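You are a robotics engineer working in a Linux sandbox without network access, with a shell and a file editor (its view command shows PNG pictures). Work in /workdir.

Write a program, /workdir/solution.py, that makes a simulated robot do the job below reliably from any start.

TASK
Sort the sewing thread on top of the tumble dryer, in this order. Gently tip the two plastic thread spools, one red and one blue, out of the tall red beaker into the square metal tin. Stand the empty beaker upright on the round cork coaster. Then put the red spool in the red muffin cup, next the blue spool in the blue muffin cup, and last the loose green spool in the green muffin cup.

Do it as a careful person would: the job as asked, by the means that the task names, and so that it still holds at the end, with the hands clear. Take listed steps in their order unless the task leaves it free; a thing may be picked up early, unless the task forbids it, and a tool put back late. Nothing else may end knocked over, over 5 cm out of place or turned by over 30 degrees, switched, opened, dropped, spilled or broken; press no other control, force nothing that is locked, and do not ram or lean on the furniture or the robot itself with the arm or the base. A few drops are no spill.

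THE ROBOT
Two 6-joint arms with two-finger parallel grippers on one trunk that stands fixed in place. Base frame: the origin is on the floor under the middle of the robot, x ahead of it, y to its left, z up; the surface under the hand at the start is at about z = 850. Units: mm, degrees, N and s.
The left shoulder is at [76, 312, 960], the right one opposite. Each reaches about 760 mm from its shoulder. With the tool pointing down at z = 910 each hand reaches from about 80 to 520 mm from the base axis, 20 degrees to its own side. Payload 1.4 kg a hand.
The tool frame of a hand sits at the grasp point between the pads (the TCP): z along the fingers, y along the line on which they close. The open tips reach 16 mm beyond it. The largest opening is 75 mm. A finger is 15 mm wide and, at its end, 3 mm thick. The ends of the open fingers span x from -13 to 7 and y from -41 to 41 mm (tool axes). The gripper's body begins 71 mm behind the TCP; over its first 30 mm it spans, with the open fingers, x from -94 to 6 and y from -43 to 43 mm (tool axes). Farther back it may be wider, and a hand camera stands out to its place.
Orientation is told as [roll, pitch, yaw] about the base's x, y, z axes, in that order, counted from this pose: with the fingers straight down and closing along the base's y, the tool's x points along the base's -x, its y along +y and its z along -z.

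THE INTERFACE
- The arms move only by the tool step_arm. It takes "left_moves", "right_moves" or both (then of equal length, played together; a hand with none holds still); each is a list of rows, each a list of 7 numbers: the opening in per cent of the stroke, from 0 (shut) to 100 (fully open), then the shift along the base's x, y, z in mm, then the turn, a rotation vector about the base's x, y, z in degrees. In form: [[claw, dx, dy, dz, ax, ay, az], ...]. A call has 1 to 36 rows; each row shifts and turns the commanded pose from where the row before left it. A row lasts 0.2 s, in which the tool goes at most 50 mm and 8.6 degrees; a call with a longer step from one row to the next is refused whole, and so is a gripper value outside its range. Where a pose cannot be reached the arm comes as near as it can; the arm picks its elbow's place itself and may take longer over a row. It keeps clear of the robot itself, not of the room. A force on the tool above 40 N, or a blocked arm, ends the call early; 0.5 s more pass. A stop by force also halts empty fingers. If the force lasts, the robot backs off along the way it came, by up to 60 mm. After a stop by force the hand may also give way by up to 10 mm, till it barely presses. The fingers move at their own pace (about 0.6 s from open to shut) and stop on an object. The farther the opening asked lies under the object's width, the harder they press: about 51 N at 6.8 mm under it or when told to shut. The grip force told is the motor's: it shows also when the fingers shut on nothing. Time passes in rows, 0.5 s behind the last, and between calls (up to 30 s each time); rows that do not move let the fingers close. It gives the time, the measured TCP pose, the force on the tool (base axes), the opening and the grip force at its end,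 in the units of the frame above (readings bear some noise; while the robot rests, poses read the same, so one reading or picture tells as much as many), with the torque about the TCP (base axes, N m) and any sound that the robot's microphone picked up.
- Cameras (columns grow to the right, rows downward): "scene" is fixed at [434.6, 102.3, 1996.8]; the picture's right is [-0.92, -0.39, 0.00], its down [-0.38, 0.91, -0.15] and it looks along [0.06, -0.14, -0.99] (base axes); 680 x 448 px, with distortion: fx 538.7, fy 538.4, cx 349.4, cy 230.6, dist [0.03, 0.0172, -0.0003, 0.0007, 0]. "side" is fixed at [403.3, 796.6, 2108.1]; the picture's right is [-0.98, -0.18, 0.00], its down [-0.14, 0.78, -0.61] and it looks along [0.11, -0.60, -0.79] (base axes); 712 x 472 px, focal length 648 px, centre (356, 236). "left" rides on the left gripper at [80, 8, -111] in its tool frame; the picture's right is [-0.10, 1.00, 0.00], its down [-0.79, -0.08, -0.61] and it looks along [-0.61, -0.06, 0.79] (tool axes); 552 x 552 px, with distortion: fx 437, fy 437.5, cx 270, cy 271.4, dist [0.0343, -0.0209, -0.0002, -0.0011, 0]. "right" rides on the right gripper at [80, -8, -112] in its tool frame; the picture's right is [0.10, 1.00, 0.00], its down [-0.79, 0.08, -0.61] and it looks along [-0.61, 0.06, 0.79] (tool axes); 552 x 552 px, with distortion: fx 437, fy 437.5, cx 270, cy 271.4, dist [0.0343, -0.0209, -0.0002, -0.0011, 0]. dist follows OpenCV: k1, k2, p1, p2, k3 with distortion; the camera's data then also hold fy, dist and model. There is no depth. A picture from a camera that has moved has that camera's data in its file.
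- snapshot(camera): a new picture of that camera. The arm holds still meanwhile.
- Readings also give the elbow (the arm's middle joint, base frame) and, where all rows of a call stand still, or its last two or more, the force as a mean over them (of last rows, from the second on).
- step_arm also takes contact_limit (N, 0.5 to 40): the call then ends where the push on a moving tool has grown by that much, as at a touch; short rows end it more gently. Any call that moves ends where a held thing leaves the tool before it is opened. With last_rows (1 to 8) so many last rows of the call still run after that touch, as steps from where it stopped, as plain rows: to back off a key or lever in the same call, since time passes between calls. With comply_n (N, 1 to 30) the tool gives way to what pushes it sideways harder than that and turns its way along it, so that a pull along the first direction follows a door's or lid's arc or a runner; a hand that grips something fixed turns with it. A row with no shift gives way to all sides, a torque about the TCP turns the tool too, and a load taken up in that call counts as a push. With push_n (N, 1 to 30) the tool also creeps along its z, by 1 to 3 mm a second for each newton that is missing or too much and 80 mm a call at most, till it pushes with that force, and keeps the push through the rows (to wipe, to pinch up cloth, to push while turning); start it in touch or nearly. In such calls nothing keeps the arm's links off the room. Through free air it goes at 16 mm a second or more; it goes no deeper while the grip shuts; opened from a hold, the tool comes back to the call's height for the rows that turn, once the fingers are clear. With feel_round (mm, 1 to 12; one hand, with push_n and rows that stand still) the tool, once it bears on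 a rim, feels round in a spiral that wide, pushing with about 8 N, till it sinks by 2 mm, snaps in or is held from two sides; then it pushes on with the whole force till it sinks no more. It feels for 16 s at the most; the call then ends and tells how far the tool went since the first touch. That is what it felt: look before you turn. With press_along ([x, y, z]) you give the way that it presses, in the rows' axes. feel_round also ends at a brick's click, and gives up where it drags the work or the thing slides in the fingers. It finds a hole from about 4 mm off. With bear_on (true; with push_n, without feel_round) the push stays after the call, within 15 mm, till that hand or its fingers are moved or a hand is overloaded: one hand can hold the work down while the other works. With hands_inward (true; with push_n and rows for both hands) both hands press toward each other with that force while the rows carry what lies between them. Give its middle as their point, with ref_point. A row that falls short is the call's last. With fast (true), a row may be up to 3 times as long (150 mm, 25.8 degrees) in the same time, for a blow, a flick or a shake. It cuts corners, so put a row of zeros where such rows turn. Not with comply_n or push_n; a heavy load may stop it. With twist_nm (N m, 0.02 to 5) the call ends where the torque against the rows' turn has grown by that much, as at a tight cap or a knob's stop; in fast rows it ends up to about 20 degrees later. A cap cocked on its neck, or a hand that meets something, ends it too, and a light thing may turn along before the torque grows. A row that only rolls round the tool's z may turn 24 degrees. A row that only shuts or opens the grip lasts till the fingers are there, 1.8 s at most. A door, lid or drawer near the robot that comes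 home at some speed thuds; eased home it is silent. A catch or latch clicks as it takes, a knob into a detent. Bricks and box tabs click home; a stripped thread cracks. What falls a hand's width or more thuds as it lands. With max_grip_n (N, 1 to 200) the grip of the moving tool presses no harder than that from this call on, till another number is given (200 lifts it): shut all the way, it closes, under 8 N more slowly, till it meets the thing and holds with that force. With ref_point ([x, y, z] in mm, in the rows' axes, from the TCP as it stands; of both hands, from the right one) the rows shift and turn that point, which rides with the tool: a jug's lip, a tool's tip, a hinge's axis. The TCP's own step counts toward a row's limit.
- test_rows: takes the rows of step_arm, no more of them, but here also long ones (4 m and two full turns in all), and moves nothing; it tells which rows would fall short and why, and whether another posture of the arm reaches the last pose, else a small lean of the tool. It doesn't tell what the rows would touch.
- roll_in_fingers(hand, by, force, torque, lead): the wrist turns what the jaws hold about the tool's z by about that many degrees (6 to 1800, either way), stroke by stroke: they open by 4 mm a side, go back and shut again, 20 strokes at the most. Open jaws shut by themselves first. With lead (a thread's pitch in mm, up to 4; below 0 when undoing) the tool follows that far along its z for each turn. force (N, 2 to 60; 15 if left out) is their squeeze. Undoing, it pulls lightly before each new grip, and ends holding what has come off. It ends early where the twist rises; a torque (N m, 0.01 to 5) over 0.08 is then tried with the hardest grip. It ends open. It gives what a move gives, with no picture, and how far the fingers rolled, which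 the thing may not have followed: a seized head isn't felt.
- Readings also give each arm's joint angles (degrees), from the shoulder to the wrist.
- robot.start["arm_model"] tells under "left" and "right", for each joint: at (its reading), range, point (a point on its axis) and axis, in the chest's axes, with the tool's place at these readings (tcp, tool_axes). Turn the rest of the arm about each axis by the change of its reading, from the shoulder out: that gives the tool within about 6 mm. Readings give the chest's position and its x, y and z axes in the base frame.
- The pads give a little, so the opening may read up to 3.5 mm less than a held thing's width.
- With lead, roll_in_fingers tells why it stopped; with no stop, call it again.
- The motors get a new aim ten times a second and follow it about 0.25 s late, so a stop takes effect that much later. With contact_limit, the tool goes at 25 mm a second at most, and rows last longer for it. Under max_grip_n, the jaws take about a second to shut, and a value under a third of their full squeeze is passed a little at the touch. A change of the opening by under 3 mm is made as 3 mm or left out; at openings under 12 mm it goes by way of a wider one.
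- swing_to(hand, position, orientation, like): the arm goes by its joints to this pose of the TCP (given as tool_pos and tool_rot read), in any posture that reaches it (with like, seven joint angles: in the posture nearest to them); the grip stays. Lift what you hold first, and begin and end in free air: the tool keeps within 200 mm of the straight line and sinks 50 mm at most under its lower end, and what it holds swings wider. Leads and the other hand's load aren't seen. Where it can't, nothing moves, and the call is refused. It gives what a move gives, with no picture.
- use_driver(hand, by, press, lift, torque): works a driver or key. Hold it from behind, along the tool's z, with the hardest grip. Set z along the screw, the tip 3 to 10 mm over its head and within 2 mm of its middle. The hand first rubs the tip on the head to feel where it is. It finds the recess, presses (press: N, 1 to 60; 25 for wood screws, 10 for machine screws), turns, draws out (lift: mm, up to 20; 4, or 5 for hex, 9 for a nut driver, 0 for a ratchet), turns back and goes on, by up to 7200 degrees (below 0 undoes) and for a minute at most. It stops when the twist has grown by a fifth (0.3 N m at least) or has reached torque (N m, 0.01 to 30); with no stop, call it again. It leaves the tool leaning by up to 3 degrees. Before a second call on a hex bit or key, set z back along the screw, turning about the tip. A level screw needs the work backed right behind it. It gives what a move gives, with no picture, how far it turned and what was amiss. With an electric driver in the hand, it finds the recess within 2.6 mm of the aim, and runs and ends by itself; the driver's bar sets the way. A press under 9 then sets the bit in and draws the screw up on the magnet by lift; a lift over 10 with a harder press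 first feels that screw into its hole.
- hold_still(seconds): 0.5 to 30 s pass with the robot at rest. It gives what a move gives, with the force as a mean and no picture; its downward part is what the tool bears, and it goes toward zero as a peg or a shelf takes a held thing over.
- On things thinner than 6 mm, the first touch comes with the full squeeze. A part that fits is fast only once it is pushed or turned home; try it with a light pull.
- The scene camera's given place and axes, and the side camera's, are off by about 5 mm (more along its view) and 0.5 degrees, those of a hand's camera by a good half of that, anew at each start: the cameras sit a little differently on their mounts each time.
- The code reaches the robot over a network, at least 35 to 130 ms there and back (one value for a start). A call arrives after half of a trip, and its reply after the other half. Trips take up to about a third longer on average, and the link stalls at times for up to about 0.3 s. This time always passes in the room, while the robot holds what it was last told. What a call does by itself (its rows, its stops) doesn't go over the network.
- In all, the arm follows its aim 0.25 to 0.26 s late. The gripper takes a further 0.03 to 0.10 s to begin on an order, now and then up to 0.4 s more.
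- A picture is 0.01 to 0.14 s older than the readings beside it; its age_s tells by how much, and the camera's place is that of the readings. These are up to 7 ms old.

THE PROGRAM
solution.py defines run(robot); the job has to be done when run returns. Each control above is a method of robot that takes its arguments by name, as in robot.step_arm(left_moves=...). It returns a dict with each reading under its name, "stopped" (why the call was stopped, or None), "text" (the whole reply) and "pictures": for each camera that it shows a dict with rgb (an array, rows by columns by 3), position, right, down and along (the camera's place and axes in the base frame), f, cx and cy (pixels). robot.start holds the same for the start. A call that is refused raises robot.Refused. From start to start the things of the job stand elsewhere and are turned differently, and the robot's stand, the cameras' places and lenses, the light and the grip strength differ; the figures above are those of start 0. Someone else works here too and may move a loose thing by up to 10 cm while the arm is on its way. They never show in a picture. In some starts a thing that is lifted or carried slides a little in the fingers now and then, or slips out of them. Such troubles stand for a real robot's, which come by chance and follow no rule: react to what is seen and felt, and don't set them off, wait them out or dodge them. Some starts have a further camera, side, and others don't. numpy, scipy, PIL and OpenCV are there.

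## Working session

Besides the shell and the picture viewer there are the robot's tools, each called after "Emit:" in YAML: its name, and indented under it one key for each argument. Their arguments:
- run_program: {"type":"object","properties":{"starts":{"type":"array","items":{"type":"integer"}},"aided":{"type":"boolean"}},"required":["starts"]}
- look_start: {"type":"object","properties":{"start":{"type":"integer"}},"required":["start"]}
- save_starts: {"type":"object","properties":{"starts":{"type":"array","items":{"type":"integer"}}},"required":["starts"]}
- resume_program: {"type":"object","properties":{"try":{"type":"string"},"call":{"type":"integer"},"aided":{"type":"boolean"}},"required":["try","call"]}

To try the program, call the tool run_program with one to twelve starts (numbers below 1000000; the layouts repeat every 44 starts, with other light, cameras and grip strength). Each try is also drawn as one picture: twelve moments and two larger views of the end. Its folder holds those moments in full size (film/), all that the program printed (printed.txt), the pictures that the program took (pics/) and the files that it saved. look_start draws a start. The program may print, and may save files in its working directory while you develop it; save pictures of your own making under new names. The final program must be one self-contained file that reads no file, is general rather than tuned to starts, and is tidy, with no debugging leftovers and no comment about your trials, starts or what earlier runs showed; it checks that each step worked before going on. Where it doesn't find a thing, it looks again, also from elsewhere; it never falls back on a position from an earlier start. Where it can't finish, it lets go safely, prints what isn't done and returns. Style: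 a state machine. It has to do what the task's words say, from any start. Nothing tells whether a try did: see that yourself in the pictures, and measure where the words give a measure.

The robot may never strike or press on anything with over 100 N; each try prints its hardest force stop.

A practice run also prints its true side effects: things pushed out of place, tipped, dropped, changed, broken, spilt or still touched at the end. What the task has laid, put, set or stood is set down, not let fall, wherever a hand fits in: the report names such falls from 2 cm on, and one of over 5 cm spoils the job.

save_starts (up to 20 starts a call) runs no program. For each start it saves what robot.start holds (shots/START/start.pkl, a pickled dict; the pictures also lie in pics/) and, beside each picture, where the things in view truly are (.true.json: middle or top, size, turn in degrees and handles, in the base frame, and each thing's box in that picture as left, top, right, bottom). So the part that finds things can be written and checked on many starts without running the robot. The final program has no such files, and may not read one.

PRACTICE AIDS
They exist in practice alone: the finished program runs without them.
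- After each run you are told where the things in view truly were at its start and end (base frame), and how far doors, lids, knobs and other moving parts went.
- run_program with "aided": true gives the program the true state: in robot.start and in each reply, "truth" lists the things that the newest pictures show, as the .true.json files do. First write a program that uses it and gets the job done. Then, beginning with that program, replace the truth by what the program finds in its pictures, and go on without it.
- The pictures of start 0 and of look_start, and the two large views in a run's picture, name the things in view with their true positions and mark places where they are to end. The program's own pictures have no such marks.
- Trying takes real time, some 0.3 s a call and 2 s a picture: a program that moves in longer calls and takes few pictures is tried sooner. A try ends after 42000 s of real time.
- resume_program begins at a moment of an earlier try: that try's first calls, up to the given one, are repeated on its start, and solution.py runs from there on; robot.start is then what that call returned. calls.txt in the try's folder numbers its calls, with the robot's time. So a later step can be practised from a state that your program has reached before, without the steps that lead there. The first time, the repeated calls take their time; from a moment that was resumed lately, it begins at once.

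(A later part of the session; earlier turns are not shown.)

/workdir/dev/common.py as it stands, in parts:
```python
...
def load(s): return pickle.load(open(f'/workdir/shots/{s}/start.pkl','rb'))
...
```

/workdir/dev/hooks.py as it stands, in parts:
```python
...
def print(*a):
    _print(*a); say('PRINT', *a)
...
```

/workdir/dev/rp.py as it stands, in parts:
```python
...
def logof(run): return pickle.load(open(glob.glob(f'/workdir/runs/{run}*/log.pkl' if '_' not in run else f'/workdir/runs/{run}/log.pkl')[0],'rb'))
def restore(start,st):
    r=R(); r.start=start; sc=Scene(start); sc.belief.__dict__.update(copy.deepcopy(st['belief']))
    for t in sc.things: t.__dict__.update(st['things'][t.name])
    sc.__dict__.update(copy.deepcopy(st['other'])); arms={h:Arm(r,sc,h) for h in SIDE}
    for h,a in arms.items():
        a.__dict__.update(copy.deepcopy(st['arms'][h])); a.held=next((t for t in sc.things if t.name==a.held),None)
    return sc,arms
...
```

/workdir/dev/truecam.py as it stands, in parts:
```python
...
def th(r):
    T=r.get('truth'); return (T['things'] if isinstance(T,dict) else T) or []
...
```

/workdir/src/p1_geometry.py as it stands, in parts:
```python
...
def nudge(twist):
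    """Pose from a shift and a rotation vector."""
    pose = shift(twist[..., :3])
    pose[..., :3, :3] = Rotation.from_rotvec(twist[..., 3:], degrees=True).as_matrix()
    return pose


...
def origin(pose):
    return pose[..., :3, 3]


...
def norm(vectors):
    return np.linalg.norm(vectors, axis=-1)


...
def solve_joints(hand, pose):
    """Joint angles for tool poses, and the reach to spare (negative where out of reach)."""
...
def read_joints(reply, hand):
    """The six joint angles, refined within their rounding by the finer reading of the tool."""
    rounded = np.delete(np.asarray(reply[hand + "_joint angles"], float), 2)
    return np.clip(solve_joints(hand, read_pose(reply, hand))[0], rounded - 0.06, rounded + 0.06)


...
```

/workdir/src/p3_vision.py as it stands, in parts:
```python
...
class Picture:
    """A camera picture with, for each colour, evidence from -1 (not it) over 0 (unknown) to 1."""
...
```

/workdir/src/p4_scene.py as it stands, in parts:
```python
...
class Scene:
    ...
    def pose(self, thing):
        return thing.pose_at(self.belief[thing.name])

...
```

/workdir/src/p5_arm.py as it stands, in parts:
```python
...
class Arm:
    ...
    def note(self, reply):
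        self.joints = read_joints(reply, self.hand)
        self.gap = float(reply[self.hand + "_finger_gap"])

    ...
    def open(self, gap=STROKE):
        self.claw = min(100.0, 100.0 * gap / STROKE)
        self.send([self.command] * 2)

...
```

```bash
cd /workdir/dev && cat truecam.py rp.py seq.py | head -130; cat ../src/p4_scene.py | head -150
```

```text
"""Fit the true pose of the hand camera in each look of aided runs, from the true places."""
from rp import *
import os,multiprocessing as mp
def th(r):
    T=r.get('truth'); return (T['things'] if isinstance(T,dict) else T) or []
def items(T,sc,held):
    out=[]
    for t in T:
        n=t['name']; c=np.array(t['centre'])
        if 'tin' in n.split(): out.append(['tin','dark',shift(c[0],c[1],TOP)@turn(2,t['yaw'])])
        elif n=='coaster': out.append(['coaster','cork',shift(c[0],c[1],TOP)])
        elif 'beaker' in n and t['tilt']<2 and c[2]<922 and held!='beaker': out.append(['beaker','red',shift(c[0],c[1],t['foot_top_z'][0])])
        elif 'muffin' in n:
            k=min((u for u in sc.cups.values() if u.located),key=lambda u:norm(sc.spot(u)-c[:2])); out.append(['cup',k.colour,shift(c[0],c[1],TOP)])
        elif 'spool' in n and c[2]<876:
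            if any(('muffin' in u['name'] or 'beaker' in u['name']) and norm(np.subtract(u['centre'],c)[:2])<28 for u in T): continue
            out.append(['spool',None,shift(c)@turn(2,t['yaw']+90)@turn(1,t['tilt'])])
    return out
def fit(pic,C0,its,hid):
    ev={k:v*~hid for k,v in pic.evidence.items()}
    ev[None]=np.maximum.reduce([ev[k] for k in COLOURS])
    a,b,z=grid(np.arange(-15,15.1,1.5),np.arange(-12,12.1,1.5),[-20,-10,0,10,20]); V=turn(0,a)@turn(1,b)@shift(0.,0.,z)@inverse(C0)
    S=sum(pic.match(ev[c],k,V@P).clip(0.2)-0.2 for k,c,P in its)
    best=None
    for Vs in [inverse(C0),V[S.argmax()]]:
        x=np.zeros(6)
        for reach in (22,14,9,6,4,3,3):
            view=inverse(inverse(Vs)@nudge(x)); tr=[]
            for k,c,P in its:
                X,N=pic.silhouette(k,view@P)
                if len(X)<8: continue
                u,ok=pic.edges(ev[c],k,pic.pixels(moved(view@P,X)),N,reach)
                if ok.sum()>=8: tr.append((k,Trace(moved(P,X[ok]),u[ok],N[ok],0,0,0,0),len(X)))
            if not tr: break
            res=lambda xs: np.hstack([pic.misses(inverse(inverse(Vs)@nudge(xs)),t)*3/reach for _,t,_ in tr])
            x,cov,_=robust_fit(res,np.zeros(6),np.diag(np.array([25,25,25,6,6,6.])**-2),rounds=8)
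        if not tr: continue
        good=[(np.abs(pic.misses(inverse(inverse(Vs)@nudge(x)),t))<1.6).sum() for _,t,_ in tr]
        if best is None or sum(good)>best[0]+5: best=(sum(good),inverse(Vs)@nudge(x),cov,[(k,g) for (k,_,_),g in zip(tr,good)],sum(len(t.points) for _,t,_ in tr))
    return best
def one(run):
    f=f'/workdir/dev/cache/tc_{run}.pkl'
    if os.path.exists(f): return
    start,L=logof(run); calls={c[1]:c for c in L if c[0]=='call'}; out=[]
    for l in L:
        if l[0]!='look' or l[2] not in SIDE or l[1]>300: continue
        r=calls[l[1]][4]; h=l[2]; pic=Picture(r['pictures'][h]); sc,arms=restore(start,l[4]); C0=sc.camera(h,pic)
        its=items(th(r),sc,arms[h].held and arms[h].held.name or arms['left'].held and 'beaker')
        if not its: continue
        b=fit(pic,C0,its,sc.robot_mask(h,pic,inverse(C0),arms))
        if b: out.append(dict(n=l[1],h=h,q=sc.last_joints[h],C0=C0,C=b[1],cov=b[2],good=b[0],found=b[4],parts=b[3],eye=sc.eye(h),held=arms[h].held and arms[h].held.kind,lead=arms[h].lead,told=pic.told_pose,age=r['pictures'][h].get('age_s')))
    pickle.dump(out,open(f,'wb'))
if __name__=='__main__':
    mp.Pool(2).map(one,sys.argv[1:],1)
from lib import *
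import sys,copy
class R: pass
def logof(run): return pickle.load(open(glob.glob(f'/workdir/runs/{run}*/log.pkl' if '_' not in run else f'/workdir/runs/{run}/log.pkl')[0],'rb'))
def restore(start,st):
    r=R(); r.start=start; sc=Scene(start); sc.belief.__dict__.update(copy.deepcopy(st['belief']))
    for t in sc.things: t.__dict__.update(st['things'][t.name])
    sc.__dict__.update(copy.deepcopy(st['other'])); arms={h:Arm(r,sc,h) for h in SIDE}
    for h,a in arms.items():
        a.__dict__.update(copy.deepcopy(st['arms'][h])); a.held=next((t for t in sc.things if t.name==a.held),None)
    return sc,arms
def relook(start,L,n,pre=None):
    l=next(l for l in L if l[0]=='look' and l[1]==n); rep=next(c for c in L if c[0]=='call' and c[1]==n)[4]
    sc,arms=restore(start,l[3]); pic=Picture(rep['pictures'][l[2]])
    if pre: pre(sc)
    a=arms.get(l[2])
    if a and a.held:
        h=a.hold; ok=sc.review_hold(l[2],pic,a); print('   hold',ok,step_between(h,a.hold))
    seen=sc.update(l[2],pic,arms)
    print(n,l[2],[(t.name,sc.belief[t.name].round().tolist()) if t.kind=='spool' else t.name for t in seen],'odd',[t.name for t in LAST['s'] if t not in seen],'missing',[t.name for t in sc.things if t.missing])
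    return sc,arms,pic,l[2]
if __name__=='__main__':
    start,L=logof(sys.argv[1]); ims=[]
    for n in map(int,sys.argv[2:]):
        sc,arms,pic,c=relook(start,L,n); ims.append(draw(sc,c,pic,LAST['s'],str(n)))
    sheet(ims,min(3,len(ims)),k=.85 if len(ims)>2 else 1)
"""Replay all looks of a run in order with the present code; report errors of tool-to-thing relations."""
from rp import *
from truecam import th
import multiprocessing as mp,os
def replay(run,upto=400,verbose=False,show=()):
    start,L=logof(run); calls={c[1]:c for c in L if c[0]=='call'}; r=R(); r.start=start; sc=Scene(start); arms={h:Arm(r,sc,h) for h in SIDE}
    for name in start['pictures']:
        if name not in SIDE: sc.update(name,Picture(start['pictures'][name]),arms)
    for h,a in arms.items(): sc.follow_hand(h,Picture(start['pictures'][h]),a)
    f=f'cache/tc_{run}.pkl'; TC={d['n']:d for d in pickle.load(open(f,'rb'))} if os.path.exists(f) else {}
    prev=None; out=[]; ims=[]
    for l in L:
        if l[0]!='look' or l[1]>upto: continue
        st=l[3]; B=st['belief']
        if prev:
            for t in sc.things:
                a,b=prev['things'][t.name],st['things'][t.name]; P=prev['belief']
                if t.name in B['blocks'] and (t.name not in P['blocks'] or norm(P['mean'][P['blocks'][t.name]]-B['mean'][B['blocks'][t.name]])>1e-6 or b['located'] and not a['located']):
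                    i=B['blocks'][t.name]; sc.put(t,B['mean'][i],b['rest'],np.sqrt(B['covariance'][i[0],i[0]]))
                if a['located'] and not b['located'] or a['sought']!=b['sought'] or a['hint'] is not b['hint'] and str(a['hint'])!=str(b['hint']): t.located,t.sought,t.hint=b['located'],b['sought'],b['hint']
        prev=l[4]
        for h,a in arms.items():
            a.__dict__.update(copy.deepcopy(l[4]['arms'][h])); a.held=next((t for t in sc.things if t.name==a.held),None)
        pic=Picture(calls[l[1]][4]['pictures'][l[2]]); before={t:sc.spot(t).copy() for t in sc.things if t.located}
        LAST['s']={}; seen=sc.update(l[2],pic,arms); odd=[t.name for t in LAST['s'] if t not in seen]
        if l[1] in show: ims.append(draw(sc,l[2],pic,LAST['s'],str(l[1])))
        T=th(calls[l[1]][4]); e=None; d=TC.get(l[1])
        cups=[t for t in sc.cups.values() if t.located]; tc=[t['centre'][:2] for t in th(start) if 'muffin' in t['name']]
        off=np.r_[np.mean([sc.spot(c) for c in cups],0)-np.mean(tc,0),0] if len(cups)==3==len(tc) else np.zeros(3)
        if d and np.sqrt(np.diag(d['cov']))[3:].max()<.5 and d['good']>.65*d['found'] and d['good']>80:
            e=step_between(shift(off)@d['C']@inverse(d['eye']),sc.camera(l[2],pic)@inverse(d['eye']))
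        mv=[(t.name,round(norm(sc.spot(t)-before[t]))) for t in seen if t in before and norm(sc.spot(t)-before[t])>6]
        out.append((l[1],l[2],e,odd,mv,[t.name for t in sc.things if t.missing],sc.last_joints[l[2]][2] if l[2] in SIDE else 99))
        if verbose: print(l[1],l[2],'J3 %.0f'%out[-1][-1],len(seen),e if e is not None else '',*(['odd',odd] if odd else []),*(['moved',mv] if mv else []),*(['MISS',out[-1][5]] if out[-1][5] else []))
    if ims: sheet(ims,min(3,len(ims)),k=.85 if len(ims)>2 else 1)
    if verbose: print({h:(sc.belief[h,'joints'],sc.belief[h,'foot']) for h in SIDE})
    return run,out
if __name__=='__main__':
    if sys.argv[1]=='-v': replay(sys.argv[2],int(sys.argv[3]),True,list(map(int,sys.argv[4:])))
    else:
        tot=[]
        for run,out in mp.Pool(2).map(replay,sys.argv[1:],1):
            ok=[o for o in out if o[-1]>30]; E=np.array([o[2] for o in ok if o[2] is not None and o[0]>9]).reshape(-1,6); tot.append(E)
            print(run,len(ok),'pos q50/80',np.percentile(norm(E[:,:3]),[50,80]) if len(E) else '','z',np.percentile(np.abs(E[:,2]),[50,80]) if len(E) else '','odd',sum(len(o[3]) for o in ok),'moved',sum(len(o[4]) for o in ok),'missing',sum(len(o[5]) for o in ok))
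        E=np.vstack(tot); print('all',np.percentile(np.abs(E),50,0),np.percentile(np.abs(E),85,0),'mean',E.mean(0))


# ----------------------------------------------------------------------------------------------
# The scene: one estimate of the things' places, the cameras' errors and the arms' errors
# ----------------------------------------------------------------------------------------------

COLOURS = ("red", "blue", "green")
WORK_MIDDLE, WORK_RADIUS = np.array([600.0, 0.0]), 440.0
SEARCH_STEP = {"beaker": 6.0, "cup": 4.0, "coaster": 5.0, "tin": 10.0, "spool": 3.0}
GOOD_MATCH = {"beaker": 0.5, "cup": 0.55, "coaster": 0.5, "tin": 0.35, "spool": 0.4}
JOINT_PLAY = np.array([1.2, 1.2, 1.2, 0.4, 0.4, 0.3])
REST_POSTURE = np.array([0.0, 27.0, 93.0, 60.0, 90.0, 0.0])
CUBE = np.array(grid([-1, 1], [-1, 1], [-1, 1]), float).T
Sighting = namedtuple("Sighting", "trace place rest")


class Belief:
    """A Gaussian estimate made of named blocks of numbers."""

    def __init__(self):
        self.mean, self.covariance, self.blocks = np.zeros(0), np.zeros((0, 0)), {}

    def __getitem__(self, name):
        return self.mean[self.blocks[name]]

    def sigma(self, name):
        return np.sqrt(np.diag(self.covariance))[self.blocks[name]]

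    def reset(self, name, sigma, value=0.0):
        if name not in self.blocks:
            self.blocks[name] = len(self.mean) + np.arange(len(sigma))
            self.mean = np.pad(self.mean, (0, len(sigma)))
            self.covariance = np.pad(self.covariance, (0, len(sigma)))
        self.loosen(name, sigma, keep=0.0)
        self.mean[self.blocks[name]] = value

    def loosen(self, name, sigma, keep=1.0):
        """Scales a block by keep and adds doubt to it."""
        block = self.blocks[name]
        self.mean[block] *= keep
        self.covariance[block] *= keep
        self.covariance[:, block] *= keep
        self.covariance[block, block] += np.square(sigma)

    def given(self, name, values):
        """The likeliest values of all blocks for each of some values of one."""
        block = self.blocks[name]
        states = self.mean + (values - self[name]) @ np.linalg.solve(self.covariance[np.ix_(block, block)], self.covariance[block])
        return {other: states[:, block] for other, block in self.blocks.items()}

    def weigh(self, names, residuals, adopt):
        """Misfit of a measurement that depends on the named blocks; adopts it if asked to."""
        used = np.concatenate([self.blocks[name] for name in names])
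        splits = np.cumsum([len(self.blocks[name]) for name in names])[:-1]
        prior = self.covariance[np.ix_(used, used)]
        information = np.linalg.inv(prior)
        state, posterior, misfit = robust_fit(
            lambda states: residuals(dict(zip(names, np.split(states, splits, -1)))), self.mean[used], information)
        if adopt:
            gain = self.covariance[:, used] @ information
            self.mean += gain @ (state - self.mean[used])
            self.covariance += gain @ (posterior - prior) @ gain.T
        return misfit


class Scene:
    """What is known of the things and of where the hands and cameras truly are."""

    def __init__(self, start):
        self.belief = Belief()
        self.tin = Thing("tin", "tin", "dark")
        self.beaker = Thing("beaker", "beaker", "red")
        self.coaster = Thing("coaster", "coaster", "cork")
        self.cups = {colour: Thing(colour + " cup", "cup", colour) for colour in COLOURS}
        self.spools = {colour: Thing(colour + " spool", "spool", colour) for colour in COLOURS}
        self.things = [self.beaker, *self.cups.values(), self.coaster, self.tin, *self.spools.values()]
        self.spools["red"].sought = self.spools["blue"].sought = False
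        self.mounts, self.last_joints, self.mount_known = {}, {}, set()
        self.counter_edge = -np.inf
        for name, shot in start["pictures"].items():
            if name in SIDE:
                self.mounts[name] = inverse(read_pose(start, name)) @ Picture(shot).told_pose
                self.last_joints[name] = read_joints(start, name)
                self.belief.reset((name, "mount"), [1.8, 1.8, 3.0, 0.25, 0.25, 0.25])
                self.doubt_arm(name)
            else:
                self.belief.reset((name, "mount"), [4.0, 4.0, 8.0, 0.4, 0.4, 0.4])

    def doubt_arm(self, hand):
        """Sets up an arm's errors: degrees in the joints, yet few mm at the TCP in the rest posture."""
        self.belief.reset((hand, "joints"), [0.7, 0.7, 0.7, 3.0, 3.0, 3.0])
        self.belief.reset((hand, "foot"), [30.0, 30.0, 30.0])
        self.belief.reset((hand, "play"), JOINT_PLAY)
        self.belief.weigh([(hand, "joints"), (hand, "foot"), (hand, "play")], lambda state: origin(
            self.tool(hand, REST_POSTURE, state) - tool_pose(hand, REST_POSTURE)) / 3.0, adopt=True)

    def pose(self, thing):
        return thing.pose_at(self.belief[thing.name])

    def spot(self, thing):
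        return self.belief[thing.name][:2]

    def put(self, thing, place, rest=None, doubt=40.0):
        """Starts a thing's estimate anew at a place (x, y, yaw)."""
        thing.rest = thing.rest if rest is None else rest
        thing.located, thing.missing, thing.seen_near = True, False, False
        turned = thing is self.tin or thing.kind == "spool" and thing.lying
        self.belief.reset(thing.name, [doubt, doubt, 20.0 if turned else 0.01], place)

    def lose(self, thing, hint):
        """Forgets a thing's place; it will be sought round the hint first."""
        thing.located, thing.sought, thing.hint = False, True, np.array(hint[:2])

    def slide(self, thing, offset, doubt):
        self.put(thing, self.belief[thing.name] + np.r_[offset[:2], 0.0], doubt=doubt)

    def tool(self, hand, joints, state=None):
        """True pose of the tool at the given joint readings."""
        state = state or self.belief
        return shift(state[hand, "foot"]) @ tool_pose(hand, joints + state[hand, "joints"]) @ nudge(state[hand, "play"])

    def joints(self, hand, pose):
        """Joint readings at which the tool is truly at the poses, and whether they can be had."""
        state = self.belief
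        joints, spare = solve_joints(hand, shift(-state[hand, "foot"]) @ pose @ inverse(nudge(state[hand, "play"])))
        joints = joints - state[hand, "joints"]
        return joints, (spare > 0) & (joints > JOINT_LOW).all(-1) & (joints < JOINT_HIGH).all(-1)

    def camera(self, name, picture, state=None):
        state = state or self.belief
        pose = picture.told_pose
        if name in SIDE:
            pose = self.tool(name, self.last_joints[name], state) @ self.mounts[name]
        return pose @ nudge(state[name, "mount"])

    def eye(self, hand):
        """Pose of a hand's camera in its tool frame."""
        return self.mounts[hand] @ nudge(self.belief[hand, "mount"])

    def floor(self, spots):
        """Height of what a spool would lie on at some spots."""
        if not self.tin.located:
            return np.full(len(spots), TOP)
        local = moved(inverse(self.pose(self.tin)), np.c_[spots, np.zeros(len(spots))])
        return TOP + TIN_WALL * (beyond_tin_wall(local) < 0)

    def in_tin(self, thing):
        return thing.located and self.floor(self.spot(thing)[None])[0] > TOP

    def update(self, name, picture, arms):
```

```bash
cd /workdir/dev && python3 rp.py 013_start82 120 130 132 144 159 174
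```

```text
120 right ['blue cup', 'green cup', ('green spool', [651.0, -244.0, 1.0])] odd [] missing []
   hold True [-0.1  0.1  8.2 -0.1 18.8  0.1]
130 right ['blue cup', 'green cup'] odd [] missing []
   hold True [0. 0. 0. 0. 0. 0.]
132 right [] odd [] missing ['green cup']
   hold True [ 0.3 -0.8 -5.3  0.5 -7.  -0.4]
144 right ['beaker', 'green cup', 'coaster', 'tin'] odd [] missing []
   hold True [0. 0. 0. 0. 0. 0.]
159 right [] odd ['green cup'] missing []
174 right ['blue cup', 'green cup'] odd [] missing []
```

View /workdir/dev/z.png

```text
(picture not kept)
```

```bash
cd /workdir/dev && sed -n 150,380p ../src/p4_scene.py
```

```text
    def update(self, name, picture, arms):
        """Takes in a picture; returns the things that it shows."""
        if name in SIDE:
            self.follow_hand(name, picture, arms[name])
        hidden = self.robot_mask(name, picture, inverse(self.camera(name, picture)), arms)
        unsure = name in SIDE and self.belief.sigma((name, "joints"))[3] > 2.0
        if unsure:
            self.lock_on(name, picture, hidden)
        view = inverse(self.camera(name, picture))
        held = [arm.held for arm in arms.values()]
        sightings, unknown = {}, {thing for thing in self.things if not thing.located}
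        for thing in self.things:
            if thing.sought and thing not in held:
                evidence = self.evidence_for(picture, view, thing) * ~hidden
                sighting = self.sight(name, picture, evidence, view, thing, unsure)
                if sighting:
                    sightings[thing] = sighting
                elif thing.located and thing is not self.tin and not unsure:
                    thing.missing |= picture.lacks(evidence, thing.kind, view @ self.pose(thing))
        seen = self.absorb(name, picture, sightings)
        for thing in unknown.intersection(sightings).difference(seen):
            thing.located = False
        for thing in seen:
            thing.missing = False
            thing.seen_near |= name in SIDE and norm(origin(view @ self.pose(thing))) < 300
            if thing.kind == "spool" and self.in_tin(thing):
                self.keep_inside(thing)
        for thing in {self.beaker, self.coaster}.intersection(seen):
            self.counter_edge = max(self.counter_edge, self.spot(thing)[1] + COASTER_RADIUS + 5)
        return seen

    def lock_on(self, hand, picture, hidden):
        """Finds a wrist's errors roughly, as those at which the known things fit its picture best."""
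        fine = np.arange(-10.0, 10.1, 1.0)
        errors = np.array(grid([0.0], [0.0], [0.0], fine, fine, fine[::2])).T
        views = inverse(self.camera(hand, picture, self.belief.given((hand, "joints"), errors)))
        fit = sum(picture.match(picture.evidence[thing.colour] * ~hidden, thing.kind, views @ self.pose(thing)).clip(0.3) - 0.3
                  for thing in self.things if thing.located) - 0.002 * norm(errors) ** 2
        if fit.max() > 0.3:
            self.belief.weigh([(hand, "joints")], lambda state: 5 * (state[hand, "joints"] - errors[fit.argmax()])[:, 3:], adopt=True)
            self.belief.loosen((hand, "joints"), [0.0, 0.0, 0.0, 1.0, 1.0, 1.5])

    def keep_inside(self, spool):
        """Moves the tin's estimate where a spool would otherwise reach into its wall."""
        def overlap(state):
            pose = inverse(self.tin.pose_at(state["tin"])) @ spool.pose_at(state[spool.name])
            return (beyond_tin_wall(moved(pose, SKETCH["spool"])).max(-1, keepdims=True) + TIN_WALL).clip(0)

        if 0.5 < overlap(self.belief)[0] < 9.0:
            self.belief.loosen("tin", [2.0, 2.0, 0.3])
            self.belief.weigh(["tin", spool.name], lambda state: 4 * overlap(state), adopt=True)

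    def follow_hand(self, hand, picture, arm):
        """Notes the arm's posture at a picture, and sets the camera's mount by the open fingers."""
        joints = solve_joints(hand, picture.told_pose @ inverse(self.mounts[hand]))[0]
        keep = 0.9 * np.exp(-norm(joints - self.last_joints[hand]) / 30.0)
        self.belief.loosen((hand, "play"), JOINT_PLAY * np.sqrt(1 - keep**2), keep)
        self.last_joints[hand] = joints
        if hand in self.mount_known or arm.gap < STROKE - 1:
            return
        points, directions = finger_outline()

        def outline(pose):
            ahead = picture.pixels(moved(pose, points + 0.1 * directions)) - picture.pixels(moved(pose, points))
            return points, unit(ahead[:, ::-1] * [-1, 1])

        trace = picture.trace(picture.evidence["dark"], "fingers", outline, inverse(self.eye(hand)),
                              [6, 6, 6, 0.3, 0.3, 0.3], 24)
        if trace and trace.share > 0.7:
            self.belief.weigh([(hand, "mount")], lambda state: 2 * trace.weight * picture.misses(
                inverse(self.mounts[hand] @ nudge(state[hand, "mount"])), trace), adopt=True)
            self.mount_known.add(hand)

    def review_hold(self, hand, picture, arm):
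        """Corrects a hold that has clearly slid or swung between the pads; False if nothing is there."""
        view, kind = inverse(self.eye(hand)), arm.held.kind
        evidence = picture.evidence[arm.held.colour] * ~picture.cover([moved(view, part) for part in hand_solids(arm.gap)], 4)

        def outline(tool):
            points, normals = picture.silhouette(kind, tool @ arm.hold)
            return moved(arm.hold, points), normals

        for reach in (5.0, 12.0):
            trace = picture.trace(evidence, kind, outline, view, [reach, 0.7, reach, 0.7, 1.5 * reach, 0.7], 3.5 * reach)
            if trace and trace.support > 0.7 and len(trace.points) >= 15:
                hold = inverse(view) @ trace.pose @ arm.hold
                if norm(moved(hold, SKETCH[kind]) - moved(arm.hold, SKETCH[kind])).max() > 5.0:
                    arm.hold = hold
                return True
        return not picture.lacks(evidence, kind, view @ arm.hold)

    def robot_mask(self, name, picture, view, arms):
        """The part of a picture that the arms and what they hold cover."""
        solids = []
        for hand, arm in arms.items():
            tool = view @ self.tool(hand, self.last_joints[hand] if hand == name else arm.joints)
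            solids += [moved(tool, part) for part in hand_solids(arm.gap)]
            if arm.held:
                solids.append(moved(tool @ arm.hold, 1.1 * np.vstack(PARTS[arm.held.kind])))
            if hand != name:
                knots = [origin(frame) for frame in arm_frames(hand, arm.joints)[:4]]
                solids += [moved(view, np.vstack([a + 45 * CUBE, b + 45 * CUBE])) for a, b in zip(knots, knots[1:])]
                solids += [moved(tool, ball[:3] + ball[3] * CUBE) for ball in BODY_BALLS]
        return picture.cover(solids, 6 if name in SIDE else 4)

    def evidence_for(self, picture, view, thing):
        """A thing's evidence, but none for it on things of its colour and none against it where it may be hidden."""
        eye = origin(inverse(view))
        alike, screens = [], []
        for other in self.things:
            if other is thing or not other.located or other is self.coaster:
                continue
            pose = self.pose(other)
            solid = moved(view @ pose, np.vstack(PARTS[other.kind]))
            if other is self.tin:
                behind = origin(self.pose(thing) if thing.located else pose) if thing.located or thing.kind == "spool" else eye
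                for wall in pose @ turn(2, [0, 90, 180, 270]):
                    if np.prod(moved(inverse(wall), np.array([eye, behind]))[:, 0] - TIN_HALF) < 0:
                        screens.append(moved(view @ wall, TIN_FACE))
            elif other.colour == thing.colour:
                alike += [solid] * (other.kind != "spool")
                alike += [moved(view @ pose, CUP_CONTENTS)] * (other.kind == "cup" and thing.let_go)
            elif thing is self.coaster:
                alike.append(solid)
            elif not thing.located or norm(self.spot(other) - eye[:2]) < norm(self.spot(thing) - eye[:2]):
                screens.append(solid)
        evidence = picture.evidence[thing.colour]
        return evidence * ~(picture.cover(alike, 2) | picture.cover(screens, 2) & (evidence < 0.5))

    def search(self, picture, evidence, view, thing, centre, radius):
        """The best score of a thing's silhouette around a spot, with that place and rest."""
        step = min(SEARCH_STEP[thing.kind], radius / 3)
        offsets = np.arange(-radius, radius + 1, step)
        spots = np.array(grid(offsets, offsets)).T
        spots = centre + spots[norm(spots) <= radius + 1]
        if thing is not self.tin:
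            middle = moved(view, np.c_[spots, np.full(len(spots), TOP + np.ptp(SKETCH[thing.kind][:, 2]) / 2.5)])
            spots = spots[in_front(middle) & (sample(evidence, picture.pixels(middle)[:, None])[:, 0] > 0.3)]
            spots = spots[::1 + len(spots) // 3000]
        attitudes, floors = [(thing.rest, np.arange(0.0, 90.0, 0.6 * step) if thing is self.tin else [0.0])], 0 * spots[:, 0]
        if thing.kind == "spool":
            attitudes = [(spool_rest(False), [0.0]), (spool_rest(True), np.arange(0.0, 180.0, 15.0))]
            floors = self.floor(spots)
        results = []
        for rest, yaws in attitudes if len(spots) else []:
            scores = np.array([picture.match(evidence, thing.kind, view @ shift(*spots.T, floors) @ turn(2, yaw) @ rest)
                               for yaw in yaws])
            row, column = np.unravel_index(scores.argmax(), scores.shape)
            results.append((scores[row, column], np.r_[spots[column], yaws[row]], shift(floors[column] * UP) @ rest))
        return sorted(results, key=lambda result: -result[0])

    def sight(self, name, picture, evidence, view, thing, unsure):
        """A thing's outline in a picture, sought where it was and else all around."""
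        options, glimpses = [], []

        def consider(place, rest, reach, as_before):
            pose = view @ shift(*place[:2], 0.0) @ turn(2, place[2]) @ rest
            size = picture.focal[0] / max(norm(origin(pose)), 120.0)
            sway = 8.0 if thing.kind == "spool" else 3.0 if unsure or not as_before else 1.0
            trace = picture.trace(evidence, thing.kind, lambda at: picture.silhouette(thing.kind, at), pose,
                                  [1.5 * reach] * 3 + [sway] * 3, max(4.0, reach * size))
            if trace and trace.support > 0.55:
                trust = (1.0 if name in SIDE else 0.4) * (0.4 if thing is self.tin else 1.0)
                merit = trace.support + trace.share + as_before * (0.15 if size > 1.6 else 0.6)
                merit += 0.12 * (tilt(rest) > 45 and self.floor(place[None, :2])[0] > TOP)
                options.append((merit, Sighting(trace._replace(weight=trust * trace.weight), place, rest)))

        regions = [(WORK_MIDDLE, WORK_RADIUS)] if thing.missing or not thing.located else []
        if not thing.located and thing.hint is not None:
            regions.insert(0, (thing.hint, 130.0))
        if thing.located:
            regions[:0] = [(self.spot(thing), 60.0 if unsure else 24.0), (self.spot(thing), 130.0)]
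            if not unsure and self.belief.sigma(thing.name)[:2].max() < 8:
                consider(self.belief[thing.name], thing.rest, 5.0, True)
        if not (options and options[0][1].trace.support > 0.75 and thing.kind != "spool"):
            for centre, radius in regions:
                for score, place, rest in self.search(picture, evidence, view, thing, centre, radius):
                    if score > GOOD_MATCH[thing.kind]:
                        consider(place, rest, SEARCH_STEP[thing.kind], False)
                        glimpses.append((score, place, rest))
                if any(sighting.trace.support > 0.7 for _, sighting in options):
                    break
        if not options:
            if thing.kind == "spool" and glimpses and (thing.missing or not thing.located):
                score, place, rest = max(glimpses, key=lambda glimpse: glimpse[0])
                if score > 0.65 and self.floor(place[None, :2])[0] > TOP:
                    self.put(thing, place, rest, 10.0)
            return None
        sighting = max(options, key=lambda option: option[0])[1]
        if not thing.located:
            self.put(thing, sighting.place, sighting.rest)
        elif thing.kind == "spool" and name not in SIDE and thing.seen_near and norm(sighting.place[:2] - self.spot(thing)) < 20:
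            return sighting._replace(trace=sighting.trace._replace(weight=0.0), place=self.belief[thing.name], rest=thing.rest)
        return sighting

    def absorb(self, name, picture, sightings):
        """Adopts the outlines of one picture; a clear one that contradicts the rest has been moved."""
        parts = ("mount", "joints", "foot", "play") if name in SIDE else ("mount",)

        def weigh(things, adopt=False):
            def residuals(state):
                view = inverse(self.camera(name, picture, state))
                return np.hstack([sightings[thing].trace.weight * picture.misses(
                    view @ thing.pose_at(state[thing.name]), sightings[thing].trace) for thing in things])
            blocks = [(name, part) for part in parts] + [thing.name for thing in things]
            return self.belief.weigh(blocks, residuals, adopt) if things else 0.0

        for thing, (_, place, rest) in sightings.items():
            period = 90.0 if thing is self.tin else 180.0
            turned = (place[2] - self.belief[thing.name][2] + period / 2) % period - period / 2
            if np.abs(rest - thing.rest).max() > 0.5 or abs(turned) > 20:
                self.put(thing, place, rest)
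            else:
                self.belief.mean[self.belief.blocks[thing.name][2]] = place[2] - turned
                self.belief.loosen(thing.name, [1.0, 1.0, 3.0] if thing.kind == "spool" else [0.3, 0.3, 0.1])
        steady, odd = list(sightings), []
        while weigh(steady) > 20 + 7 * len(steady):
            odd.append(min(steady, key=lambda thing: weigh([other for other in steady if other is not thing])))
            steady.remove(odd[-1])
        for thing in odd:
            trace, place, rest = sightings[thing]
            far = norm(place[:2] - self.spot(thing)) > 20
            if trace.support > (0.65 if far else 0.8) and trace.share > (0.3 if far else 0.5):
                self.put(thing, place, rest)
                if weigh(steady + [thing]) < weigh(steady) + 30:
                    steady.append(thing)
        weigh(steady, adopt=True)
        return steady
```

```bash
cd /workdir/dev && cat > q.py <<'E'
from rp import *
from truecam import th
np.set_printoptions(suppress=True,precision=1,linewidth=220)
run=sys.argv[1]; a,b=map(int,sys.argv[2:4]); start,L=logof(run); st=None; h='right'
for l in L:
    if l[0]=='look': st=l[4]
    if l[0]=='call' and a<=l[1]<=b:
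        r=l[4]; sp=[(np.array(t['centre']),t['tilt']) for t in th(r) if 'spool' in t['name'] and t['centre'][1]<-170]
        if 'time_s' in r:
            sc,arms=restore(start,st); arm=arms[h]; arm.note(r)
            print(l[1],l[2][:4],r['time_s'],'J',arm.joints,'raw',r[h+'_tool_pos'],'bel',origin(arm.pose),'sp',origin(arm.pose@arm.hold) if arm.held else '','true',*sp[:1],list(r['pictures']))
        else: print(l[1],l[3],'true',*sp[:1], origin(Picture(next(iter(r['pictures'].values()))).told_pose),next(iter(r['pictures'].values())).get('age_s'))
print(sc.belief[h,'joints'],sc.belief[h,'foot'])
E
python3 q.py 013_start82 129 135; python3 q.py 013_start82 144 148; python3 q.py 013_start82 158 169; python3 - <<'E'
import pickle
s,L=pickle.load(open('/workdir/runs/013_start82/log.pkl','rb'))
for l in L:
    if l[0]=='call' and l[1] in(145,): print(l[4]['text'][:1500])
E
```

```text
129 step 212.6 J [  8.7  48.8  49.4  43.1 108.2  31.5] raw [647.6, -240.1, 948.4] bel [ 645.4 -243.1  929.2] sp  true (array([ 646., -243.,  918.]), 0) []
130 {'camera': 'right'} true (array([ 646., -243.,  918.]), 0) [ 522.2 -191.   976.5] 0.02
131 step 216.0 J [ 6.7 67.7 31.7  6.9 87.5 17.1] raw [786.5, -194.5, 971.9] bel [ 796.3 -192.5  939.3] sp [ 813.6 -189.1  929.4] true (array([ 778., -192.,  897.]), 28) []
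132 {'camera': 'right'} true (array([ 778., -192.,  898.]), 28) [ 655.1 -199.3  924.8] 0.025
133 {'camera': 'scene'} true (array([ 779., -191.,  904.]), 29) [ -43.7  562.9 1893.3] 0.044
134 step 217.2 J [ 6.7 69.5 33.5  8.1 87.4 17.3] raw [780.5, -194.4, 930.6] bel [ 788.6 -193.1  898.3] sp [ 805.  -189.9  887. ] true (array([ 780., -191.,  901.]), 28) []
135 hold 218.3 J [ 6.8 69.  33.4  7.1 87.5 17.3] raw [783.0, -193.6, 940.8] bel [ 791.7 -192.1  907.8] sp [ 808.4 -188.9  896.9] true (array([ 781., -191.,  897.]), 27) []
[ 0.8  0.4 -0.8  7.6  1.4 -2.8] [25.2  0.2 -6.6]
144 {'camera': 'right'} true (array([ 286., -294., 1023.]), 1) [ 162.2 -364.8 1071.6] 0.037
145 step 237.8 J [ 6.4 66.5 32.9  5.  86.8 17.2] raw [787.9, -195.7, 983.8] bel [ 800.8 -194.   950.2] sp [ 813.5 -192.1  942.3] true (array([ 775., -196.,  874.]), 20) []
146 step 239.3 J [ 6.6 68.7 36.4  7.  87.1 17.8] raw [777.0, -195.1, 921.1] bel [ 786.3 -194.   888.7] sp [ 797.9 -192.3  879.2] true (array([ 776., -195.,  878.]), 20) []
147 step 241.8 J [ 6.6 68.6 33.   9.2 87.4 17.6] raw [779.6, -195.6, 941.4] bel [ 789.5 -194.4  909.3] sp [ 801.3 -192.7  900.1] true (array([ 770., -195.,  885.]), 20) []
148 hold 242.9 J [ 6.5 68.6 33.4  9.  87.2 17.5] raw [779.2, -196.5, 938.8] bel [ 789.2 -195.3  907.4] sp [ 801.  -193.6  898.2] true (array([ 774., -194.,  894.]), 21) []
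[ 0.7  0.5 -0.8  7.5  1.4 -2.9] [25.3  0.3 -6.2]
158 step 262.7 J [  6.7  66.6  40.1  -4.2  73.2 -47.2] raw [797.6, -196.4, 970.9] bel [ 813.3 -191.8  937.5] sp [ 826.8 -188.4  931.6] true (array([ 806., -197.,  911.]), 45) []
159 {'camera': 'right'} true (array([ 806., -197.,  913.]), 45) [ 711.4 -301.3  940.1] 0.035
160 {'camera': 'scene'} true (array([ 806., -196.,  914.]), 45) [ -43.7  562.9 1893.3] 0.051
161 step 264.6 J [  7.7  66.8  40.4  -4.9  73.8 -46.7] raw [796.3, -185.0, 967.3] bel [ 811.5 -182.1  933.5] sp [ 824.8 -178.5  927.5] true (array([ 808., -186.,  925.]), 46) []
162 step 266.0 J [  7.8  66.6  40.5  -5.7  74.4 -46.8] raw [797.3, -185.2, 972.0] bel [ 812.8 -182.   938.1] sp [ 826.2 -178.5  932.2] true (array([ 809., -185.,  929.]), 47) []
163 step 267.7 J [  7.4  68.   43.6  -9.2  73.7 -47. ] raw [796.8, -187.6, 943.3] bel [ 812.1 -184.6  909.6] sp [ 825.4 -181.1  903.5] true (array([ 809., -184.,  902.]), 46) []
164 step 269.1 J [  7.5  68.1  43.9 -11.   73.2 -47.1] raw [798.2, -185.5, 946.1] bel [ 814.1 -182.4  912. ] sp [ 827.5 -178.7  906.3] true (array([ 811., -183.,  904.]), 45) []
165 step 270.2 J [  7.5  67.5  43.3 -10.1  73.2 -47.2] raw [798.5, -185.9, 955.9] bel [ 814.6 -182.8  921.8] sp [ 828.1 -179.1  916.2] true (array([ 812., -184.,  914.]), 46) []
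166 step 271.4 J [  7.4  67.5  42.3  -8.7  73.1 -47.1] raw [798.4, -186.2, 958.6] bel [ 814.3 -183.1  924.8] sp [ 827.7 -179.4  919. ] true (array([ 811., -184.,  917.]), 45) []
167 step 273.0 J [  7.6  68.6  46.1 -13.6  73.7 -47.1] raw [797.2, -185.8, 932.9] bel [ 813.1 -182.7  898.7] sp [ 826.5 -179.2  893. ] true (array([ 812., -185.,  892.]), 45) []
168 step 274.2 J [  7.7  68.3  46.7 -14.8  73.9 -46.7] raw [797.4, -185.0, 935.9] bel [ 813.7 -181.9  901.9] sp [ 827.2 -178.3  896.4] true (array([ 813., -185.,  895.]), 46) []
169 step 275.4 J [  7.7  68.2  46.6 -14.9  74.1 -46.7] raw [798.0, -185.6, 938.9] bel [ 814.4 -182.5  904.6] sp [ 828.  -179.   899.1] true (array([ 814., -186.,  898.]), 46) []
[ 0.7  0.4 -0.7  7.5  1.4 -2.9] [25.7  0.6 -6.1]
time_s: 237.8
left_tool_pos: [284.8, 300.3, 1049.8]
left_tool_rot: [0.2, -32.5, -25.3]
left_ft_force: [-0.6, 0.3, -0.2]
left_ft_torque: [0.0, -0.04, -0.02]
left_finger_gap: 74.9
left_finger_force: 0.0
left_joint angles: [-7.0, -25.9, 0.0, 110.9, 66.6, 73.5, -28.0]
left_elbow: [-35.2, 287.8, 1196.8]
right_tool_pos: [787.9, -195.7, 983.8]
right_tool_rot: [50.3, -67.1, -42.9]
right_ft_force: [-15.8, -2.6, -0.2]
right_ft_torque: [-0.01, -0.16, 0.06]
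right_finger_gap: 26.3
right_finger_force: 11.1
right_joint angles: [6.4, 66.5, 0.0, 32.9, 5.0, 86.9, 17.2]
right_elbow: [321.1, -270.9, 1065.0]
right joints allow a turn about the tool's z of: [100.0, -130.0]
chest position: [-0.1, -0.1, 960.0]
chest axes: [[1.0, 0.0, 0.0], [0.0, 1.0, 0.0], [0.0, 0.0, 1.0]]
stops so far: 1, the hardest at 40 N
```

```bash
cd /workdir/dev && cat > cmds.py <<'E'
from rp import *
np.set_printoptions(suppress=True,precision=1,linewidth=220)
run,h=sys.argv[1:3]; a,b=map(int,sys.argv[3:5]); start,L=logof(run); C=None; tail=int(sys.argv[5]) if len(sys.argv)>5 else 8
for l in L:
    if l[0]=='look': C=l[4]['arms'][h]['command'].copy()
    if l[0]=='state': C=l[3]['arms'][h]['command'].copy()
    if l[0]=='call' and h+'_moves' in l[3] and C is not None:
        rows=l[3][h+'_moves']
        for k,row in enumerate(rows):
            P=nudge(np.array(row[1:]))@C; P[:3,3]=origin(C)+row[1:4]; C=P
            if a<=l[1]<=b and k>=len(rows)-tail: print('  ',l[1],k,origin(C),solve_joints(h,C)[0])
        if a<=l[1]<=b: print(l[1],'t',l[4]['time_s'],'read',l[4][h+'_tool_pos'],read_joints(l[4],h))
E
python3 cmds.py 013_start82 right 131 134 7; python3 cmds.py 013_start82 right 145 147 10
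```

```text
   131 6 [ 745.4 -210.   976.4] [ 7.2 59.6 36.8 21.7 94.3 21.7]
   131 7 [ 757.8 -205.7  984.2] [ 6.9 61.3 34.7 18.2 92.  20.1]
   131 8 [ 769.  -201.8  992.5] [ 6.7 63.  32.7 14.7 89.8 18.5]
   131 9 [ 778.6 -198.3 1000.1] [ 6.5 64.7 30.7 11.3 87.6 17. ]
   131 10 [ 783.6 -197.7  982.6] [ 6.5 66.7 30.7  9.3 87.6 17. ]
   131 11 [ 786.6 -197.4  970.8] [ 6.5 68.1 30.7  7.9 87.6 17. ]
   131 12 [ 788.  -197.2  964.9] [ 6.5 68.8 30.7  7.3 87.6 17. ]
131 t 216.0 read [786.5, -194.5, 971.9] [ 6.7 67.7 31.7  6.9 87.5 17.1]
   134 0 [ 788.1 -197.7  964.3] [ 6.5 68.9 30.6  7.4 87.9 17.5]
   134 1 [ 787.9 -198.   962.8] [ 6.5 69.  30.4  7.7 88.  17.6]
   134 2 [ 787.8 -198.1  962.1] [ 6.5 69.1 30.3  7.9 88.1 17.7]
134 t 217.2 read [780.5, -194.4, 930.6] [ 6.7 69.5 33.5  8.1 87.4 17.3]
   145 21 [ 681.6 -263.3 1056.7] [ 0.5 37.8 57.7 22.  80.2  3.7]
   145 22 [ 697.8 -256.1 1047.8] [ 1.3 41.4 54.6 20.2 81.1  5.4]
   145 23 [ 713.3 -248.3 1038.1] [ 2.  45.1 51.4 18.4 81.9  7.1]
   145 24 [ 728.  -240.1 1027.5] [ 2.8 48.9 48.2 16.6 82.8  8.8]
   145 25 [ 741.8 -231.5 1016.2] [ 3.5 52.7 45.  14.7 83.6 10.5]
   145 26 [ 754.7 -222.4 1004.1] [ 4.3 56.5 41.7 12.8 84.5 12.3]
   145 27 [ 766.5 -212.9  991.3] [ 5.1 60.4 38.3 10.9 85.4 14.1]
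   145 28 [ 777.1 -203.   977.7] [ 5.9 64.4 35.   9.  86.3 15.9]
   145 29 [ 783.5 -196.3  968.4] [ 6.4 67.1 32.7  7.7 86.9 17.1]
   145 30 [ 786.3 -193.1  963.8] [ 6.7 68.4 31.6  7.1 87.2 17.7]
145 t 237.8 read [787.9, -195.7, 983.8] [ 6.4 66.5 32.9  5.  86.8 17.2]
   146 0 [ 782.8 -193.5  947.8] [ 6.7 68.4 33.5  7.1 87.2 17.7]
   146 1 [ 782.  -193.5  944.3] [ 6.7 68.4 34.   7.1 87.2 17.8]
   146 2 [ 780.7 -193.5  939. ] [ 6.7 68.4 34.6  7.1 87.2 18. ]
   146 3 [ 779.7 -193.6  935.5] [ 6.7 68.4 35.1  7.1 87.2 18. ]
   146 4 [ 779.3 -193.6  933.7] [ 6.7 68.4 35.3  7.1 87.2 18.1]
146 t 239.3 read [777.0, -195.1, 921.1] [ 6.6 68.7 36.4  7.  87.1 17.8]
   147 0 [ 777.7 -194.2  929. ] [ 6.7 68.4 35.7  7.4 87.2 17.6]
   147 1 [ 778.6 -194.1  933.4] [ 6.7 68.4 35.1  7.6 87.2 17.5]
   147 2 [ 780. -194.  940.] [ 6.7 68.4 34.1  7.9 87.2 17.5]
   147 3 [ 781.2 -194.   946.7] [ 6.7 68.4 33.1  8.3 87.2 17.4]
   147 4 [ 782.3 -194.1  953.3] [ 6.7 68.4 32.1  8.6 87.3 17.3]
   147 5 [ 783.3 -194.   960. ] [ 6.7 68.4 31.2  9.  87.3 17.3]
   147 6 [ 784.3 -194.   966.6] [ 6.7 68.4 30.2  9.3 87.3 17.2]
   147 7 [ 784.8 -193.9  971.1] [ 6.7 68.4 29.5  9.5 87.3 17.2]
   147 8 [ 785.1 -193.9  973.3] [ 6.7 68.4 29.2  9.7 87.3 17.2]
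147 t 241.8 read [779.6, -195.6, 941.4] [ 6.6 68.6 33.   9.2 87.4 17.6]
```

```bash
cd /workdir/dev && cat > ring.py <<'E'
from rp import *
from truecam import th
np.set_printoptions(suppress=True,precision=1,linewidth=220)
for run in sys.argv[2:]:
    start,L=logof(run); st=None; seq=[]; H=None
    for l in L:
        if l[0]=='look': st=l[4]
        if l[0]=='state': st=l[3]
        if l[0]=='call' and 'time_s' in l[4] and st:
            r=l[4]; h='right'; A=st['arms'][h]
            if not A['held'] or r[h+'_finger_gap']>44 or r[h+'_finger_force']<3: continue
            sc,arms=restore(start,st); arm=arms[h]; arm.note(r); P=arm.pose
            c=min((np.array(t['centre']) for t in th(r) if 'spool' in t['name']),key=lambda c:norm(c-origin(P)),default=None)
            if c is None or norm(c-origin(P))>90: continue
            seq.append((l[1],A['held'],arm.joints,c-origin(P@arm.hold),len(l[3].get(h+'_moves',[])),r[h+'_ft_force']))
    for n,k,J,d,rows,F in seq:
        med=np.median([s[3] for s in seq if s[1]==k],0)
        if norm(d-med)>float(sys.argv[1]): print(run,n,k[:5],'rows',rows,'J',J[1:4],'d',d-med,'F',F[0])
    print(run,[(k[0],round(min(s[2][2] for s in seq if s[1]==k)),np.median([s[3] for s in seq if s[1]==k],0).round()) for k in dict.fromkeys(s[1] for s in seq)])
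E
python3 ring.py 7 013_start{44,46,48,55,58,67,82,83}
```

```text
013_start44 [('r', 51, array([-4.,  1., -3.])), ('b', 36, array([-4.,  0., -2.])), ('g', 45, array([-3., -1.,  1.]))]
013_start46 [('r', 68, array([-5., -1.,  0.])), ('b', 54, array([-4., -0.,  1.])), ('g', 32, array([-5.,  0.,  0.]))]
013_start48 [('r', 108, array([0., 1., 2.])), ('b', 49, array([1., 3., 0.])), ('g', 40, array([0., 2., 0.]))]
013_start55 161 green rows 16 J [53.4 45.7 42.7] d [ 5.4  0.  -4.7] F 10.3
013_start55 [('r', 65, array([ 0., -0.,  0.])), ('b', 79, array([ 1., -0., -2.])), ('g', 46, array([-10.,  -3.,   4.]))]
013_start58 [('r', 115, array([-3., -1.,  2.])), ('b', 66, array([-2., -1.,  0.])), ('g', 34, array([-2., -0., -2.]))]
013_start67 [('r', 90, array([-4.,  1.,  3.])), ('b', 46, array([-2., -1.,  1.])), ('g', 26, array([-9.,  1.,  5.]))]
013_start82 131 green rows 13 J [67.7 31.7  6.9] d [-18.4  -0.1 -30.8] F -9.4
013_start82 134 green rows 3 J [69.5 33.5  8.1] d [-7.8  1.6 15.6] F 16.7
013_start82 135 green rows 0 J [69.  33.4  7.1] d [-10.2   0.6   1.7] F 16.0
013_start82 136 green rows 0 J [69.  33.6  7. ] d [-9.9  0.7  2.2] F 14.0
013_start82 137 green rows 0 J [69.  33.6  7. ] d [-10.1   0.7   1.9] F 13.9
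013_start82 139 green rows 28 J [-35.  116.3  59.9] d [10.9 -0.7  8.5] F 2.0
013_start82 140 green rows 0 J [-36.  120.4  57.8] d [11.3  0.   9.1] F 0.2
013_start82 145 green rows 31 J [66.5 32.9  5. ] d [-21.3  -1.1 -66.8] F -15.8
013_start82 147 green rows 9 J [68.6 33.   9.2] d [-14.1   0.5 -13.6] F 16.0
013_start82 148 green rows 0 J [68.6 33.4  9. ] d [-9.8  2.4 -2.7] F 4.9
013_start82 149 green rows 0 J [68.3 33.9  8.9] d [-9.2  2.1 -2.3] F 3.2
013_start82 150 green rows 0 J [68.4 33.8  8.9] d [-9.2  2.1 -2.5] F 2.4
013_start82 152 green rows 29 J [-35.2 116.2  60.2] d [10.2  1.2  4.1] F 1.9
013_start82 153 green rows 0 J [-36.  120.4  57.8] d [10.6  0.7  4.1] F 1.0
013_start82 158 green rows 32 J [66.6 40.1 -4.2] d [ -3.6  -5.8 -19. ] F -14.4
013_start82 [('r', 72, array([-3., -1., -1.])), ('b', 53, array([-5., -1., -2.])), ('g', 32, array([-17.,  -3.,  -2.]))]
013_start83 [('r', 102, array([-2., -1., -2.])), ('b', 41, array([-2.,  0., -3.])), ('g', 42, array([-2.,  0., -0.]))]
```

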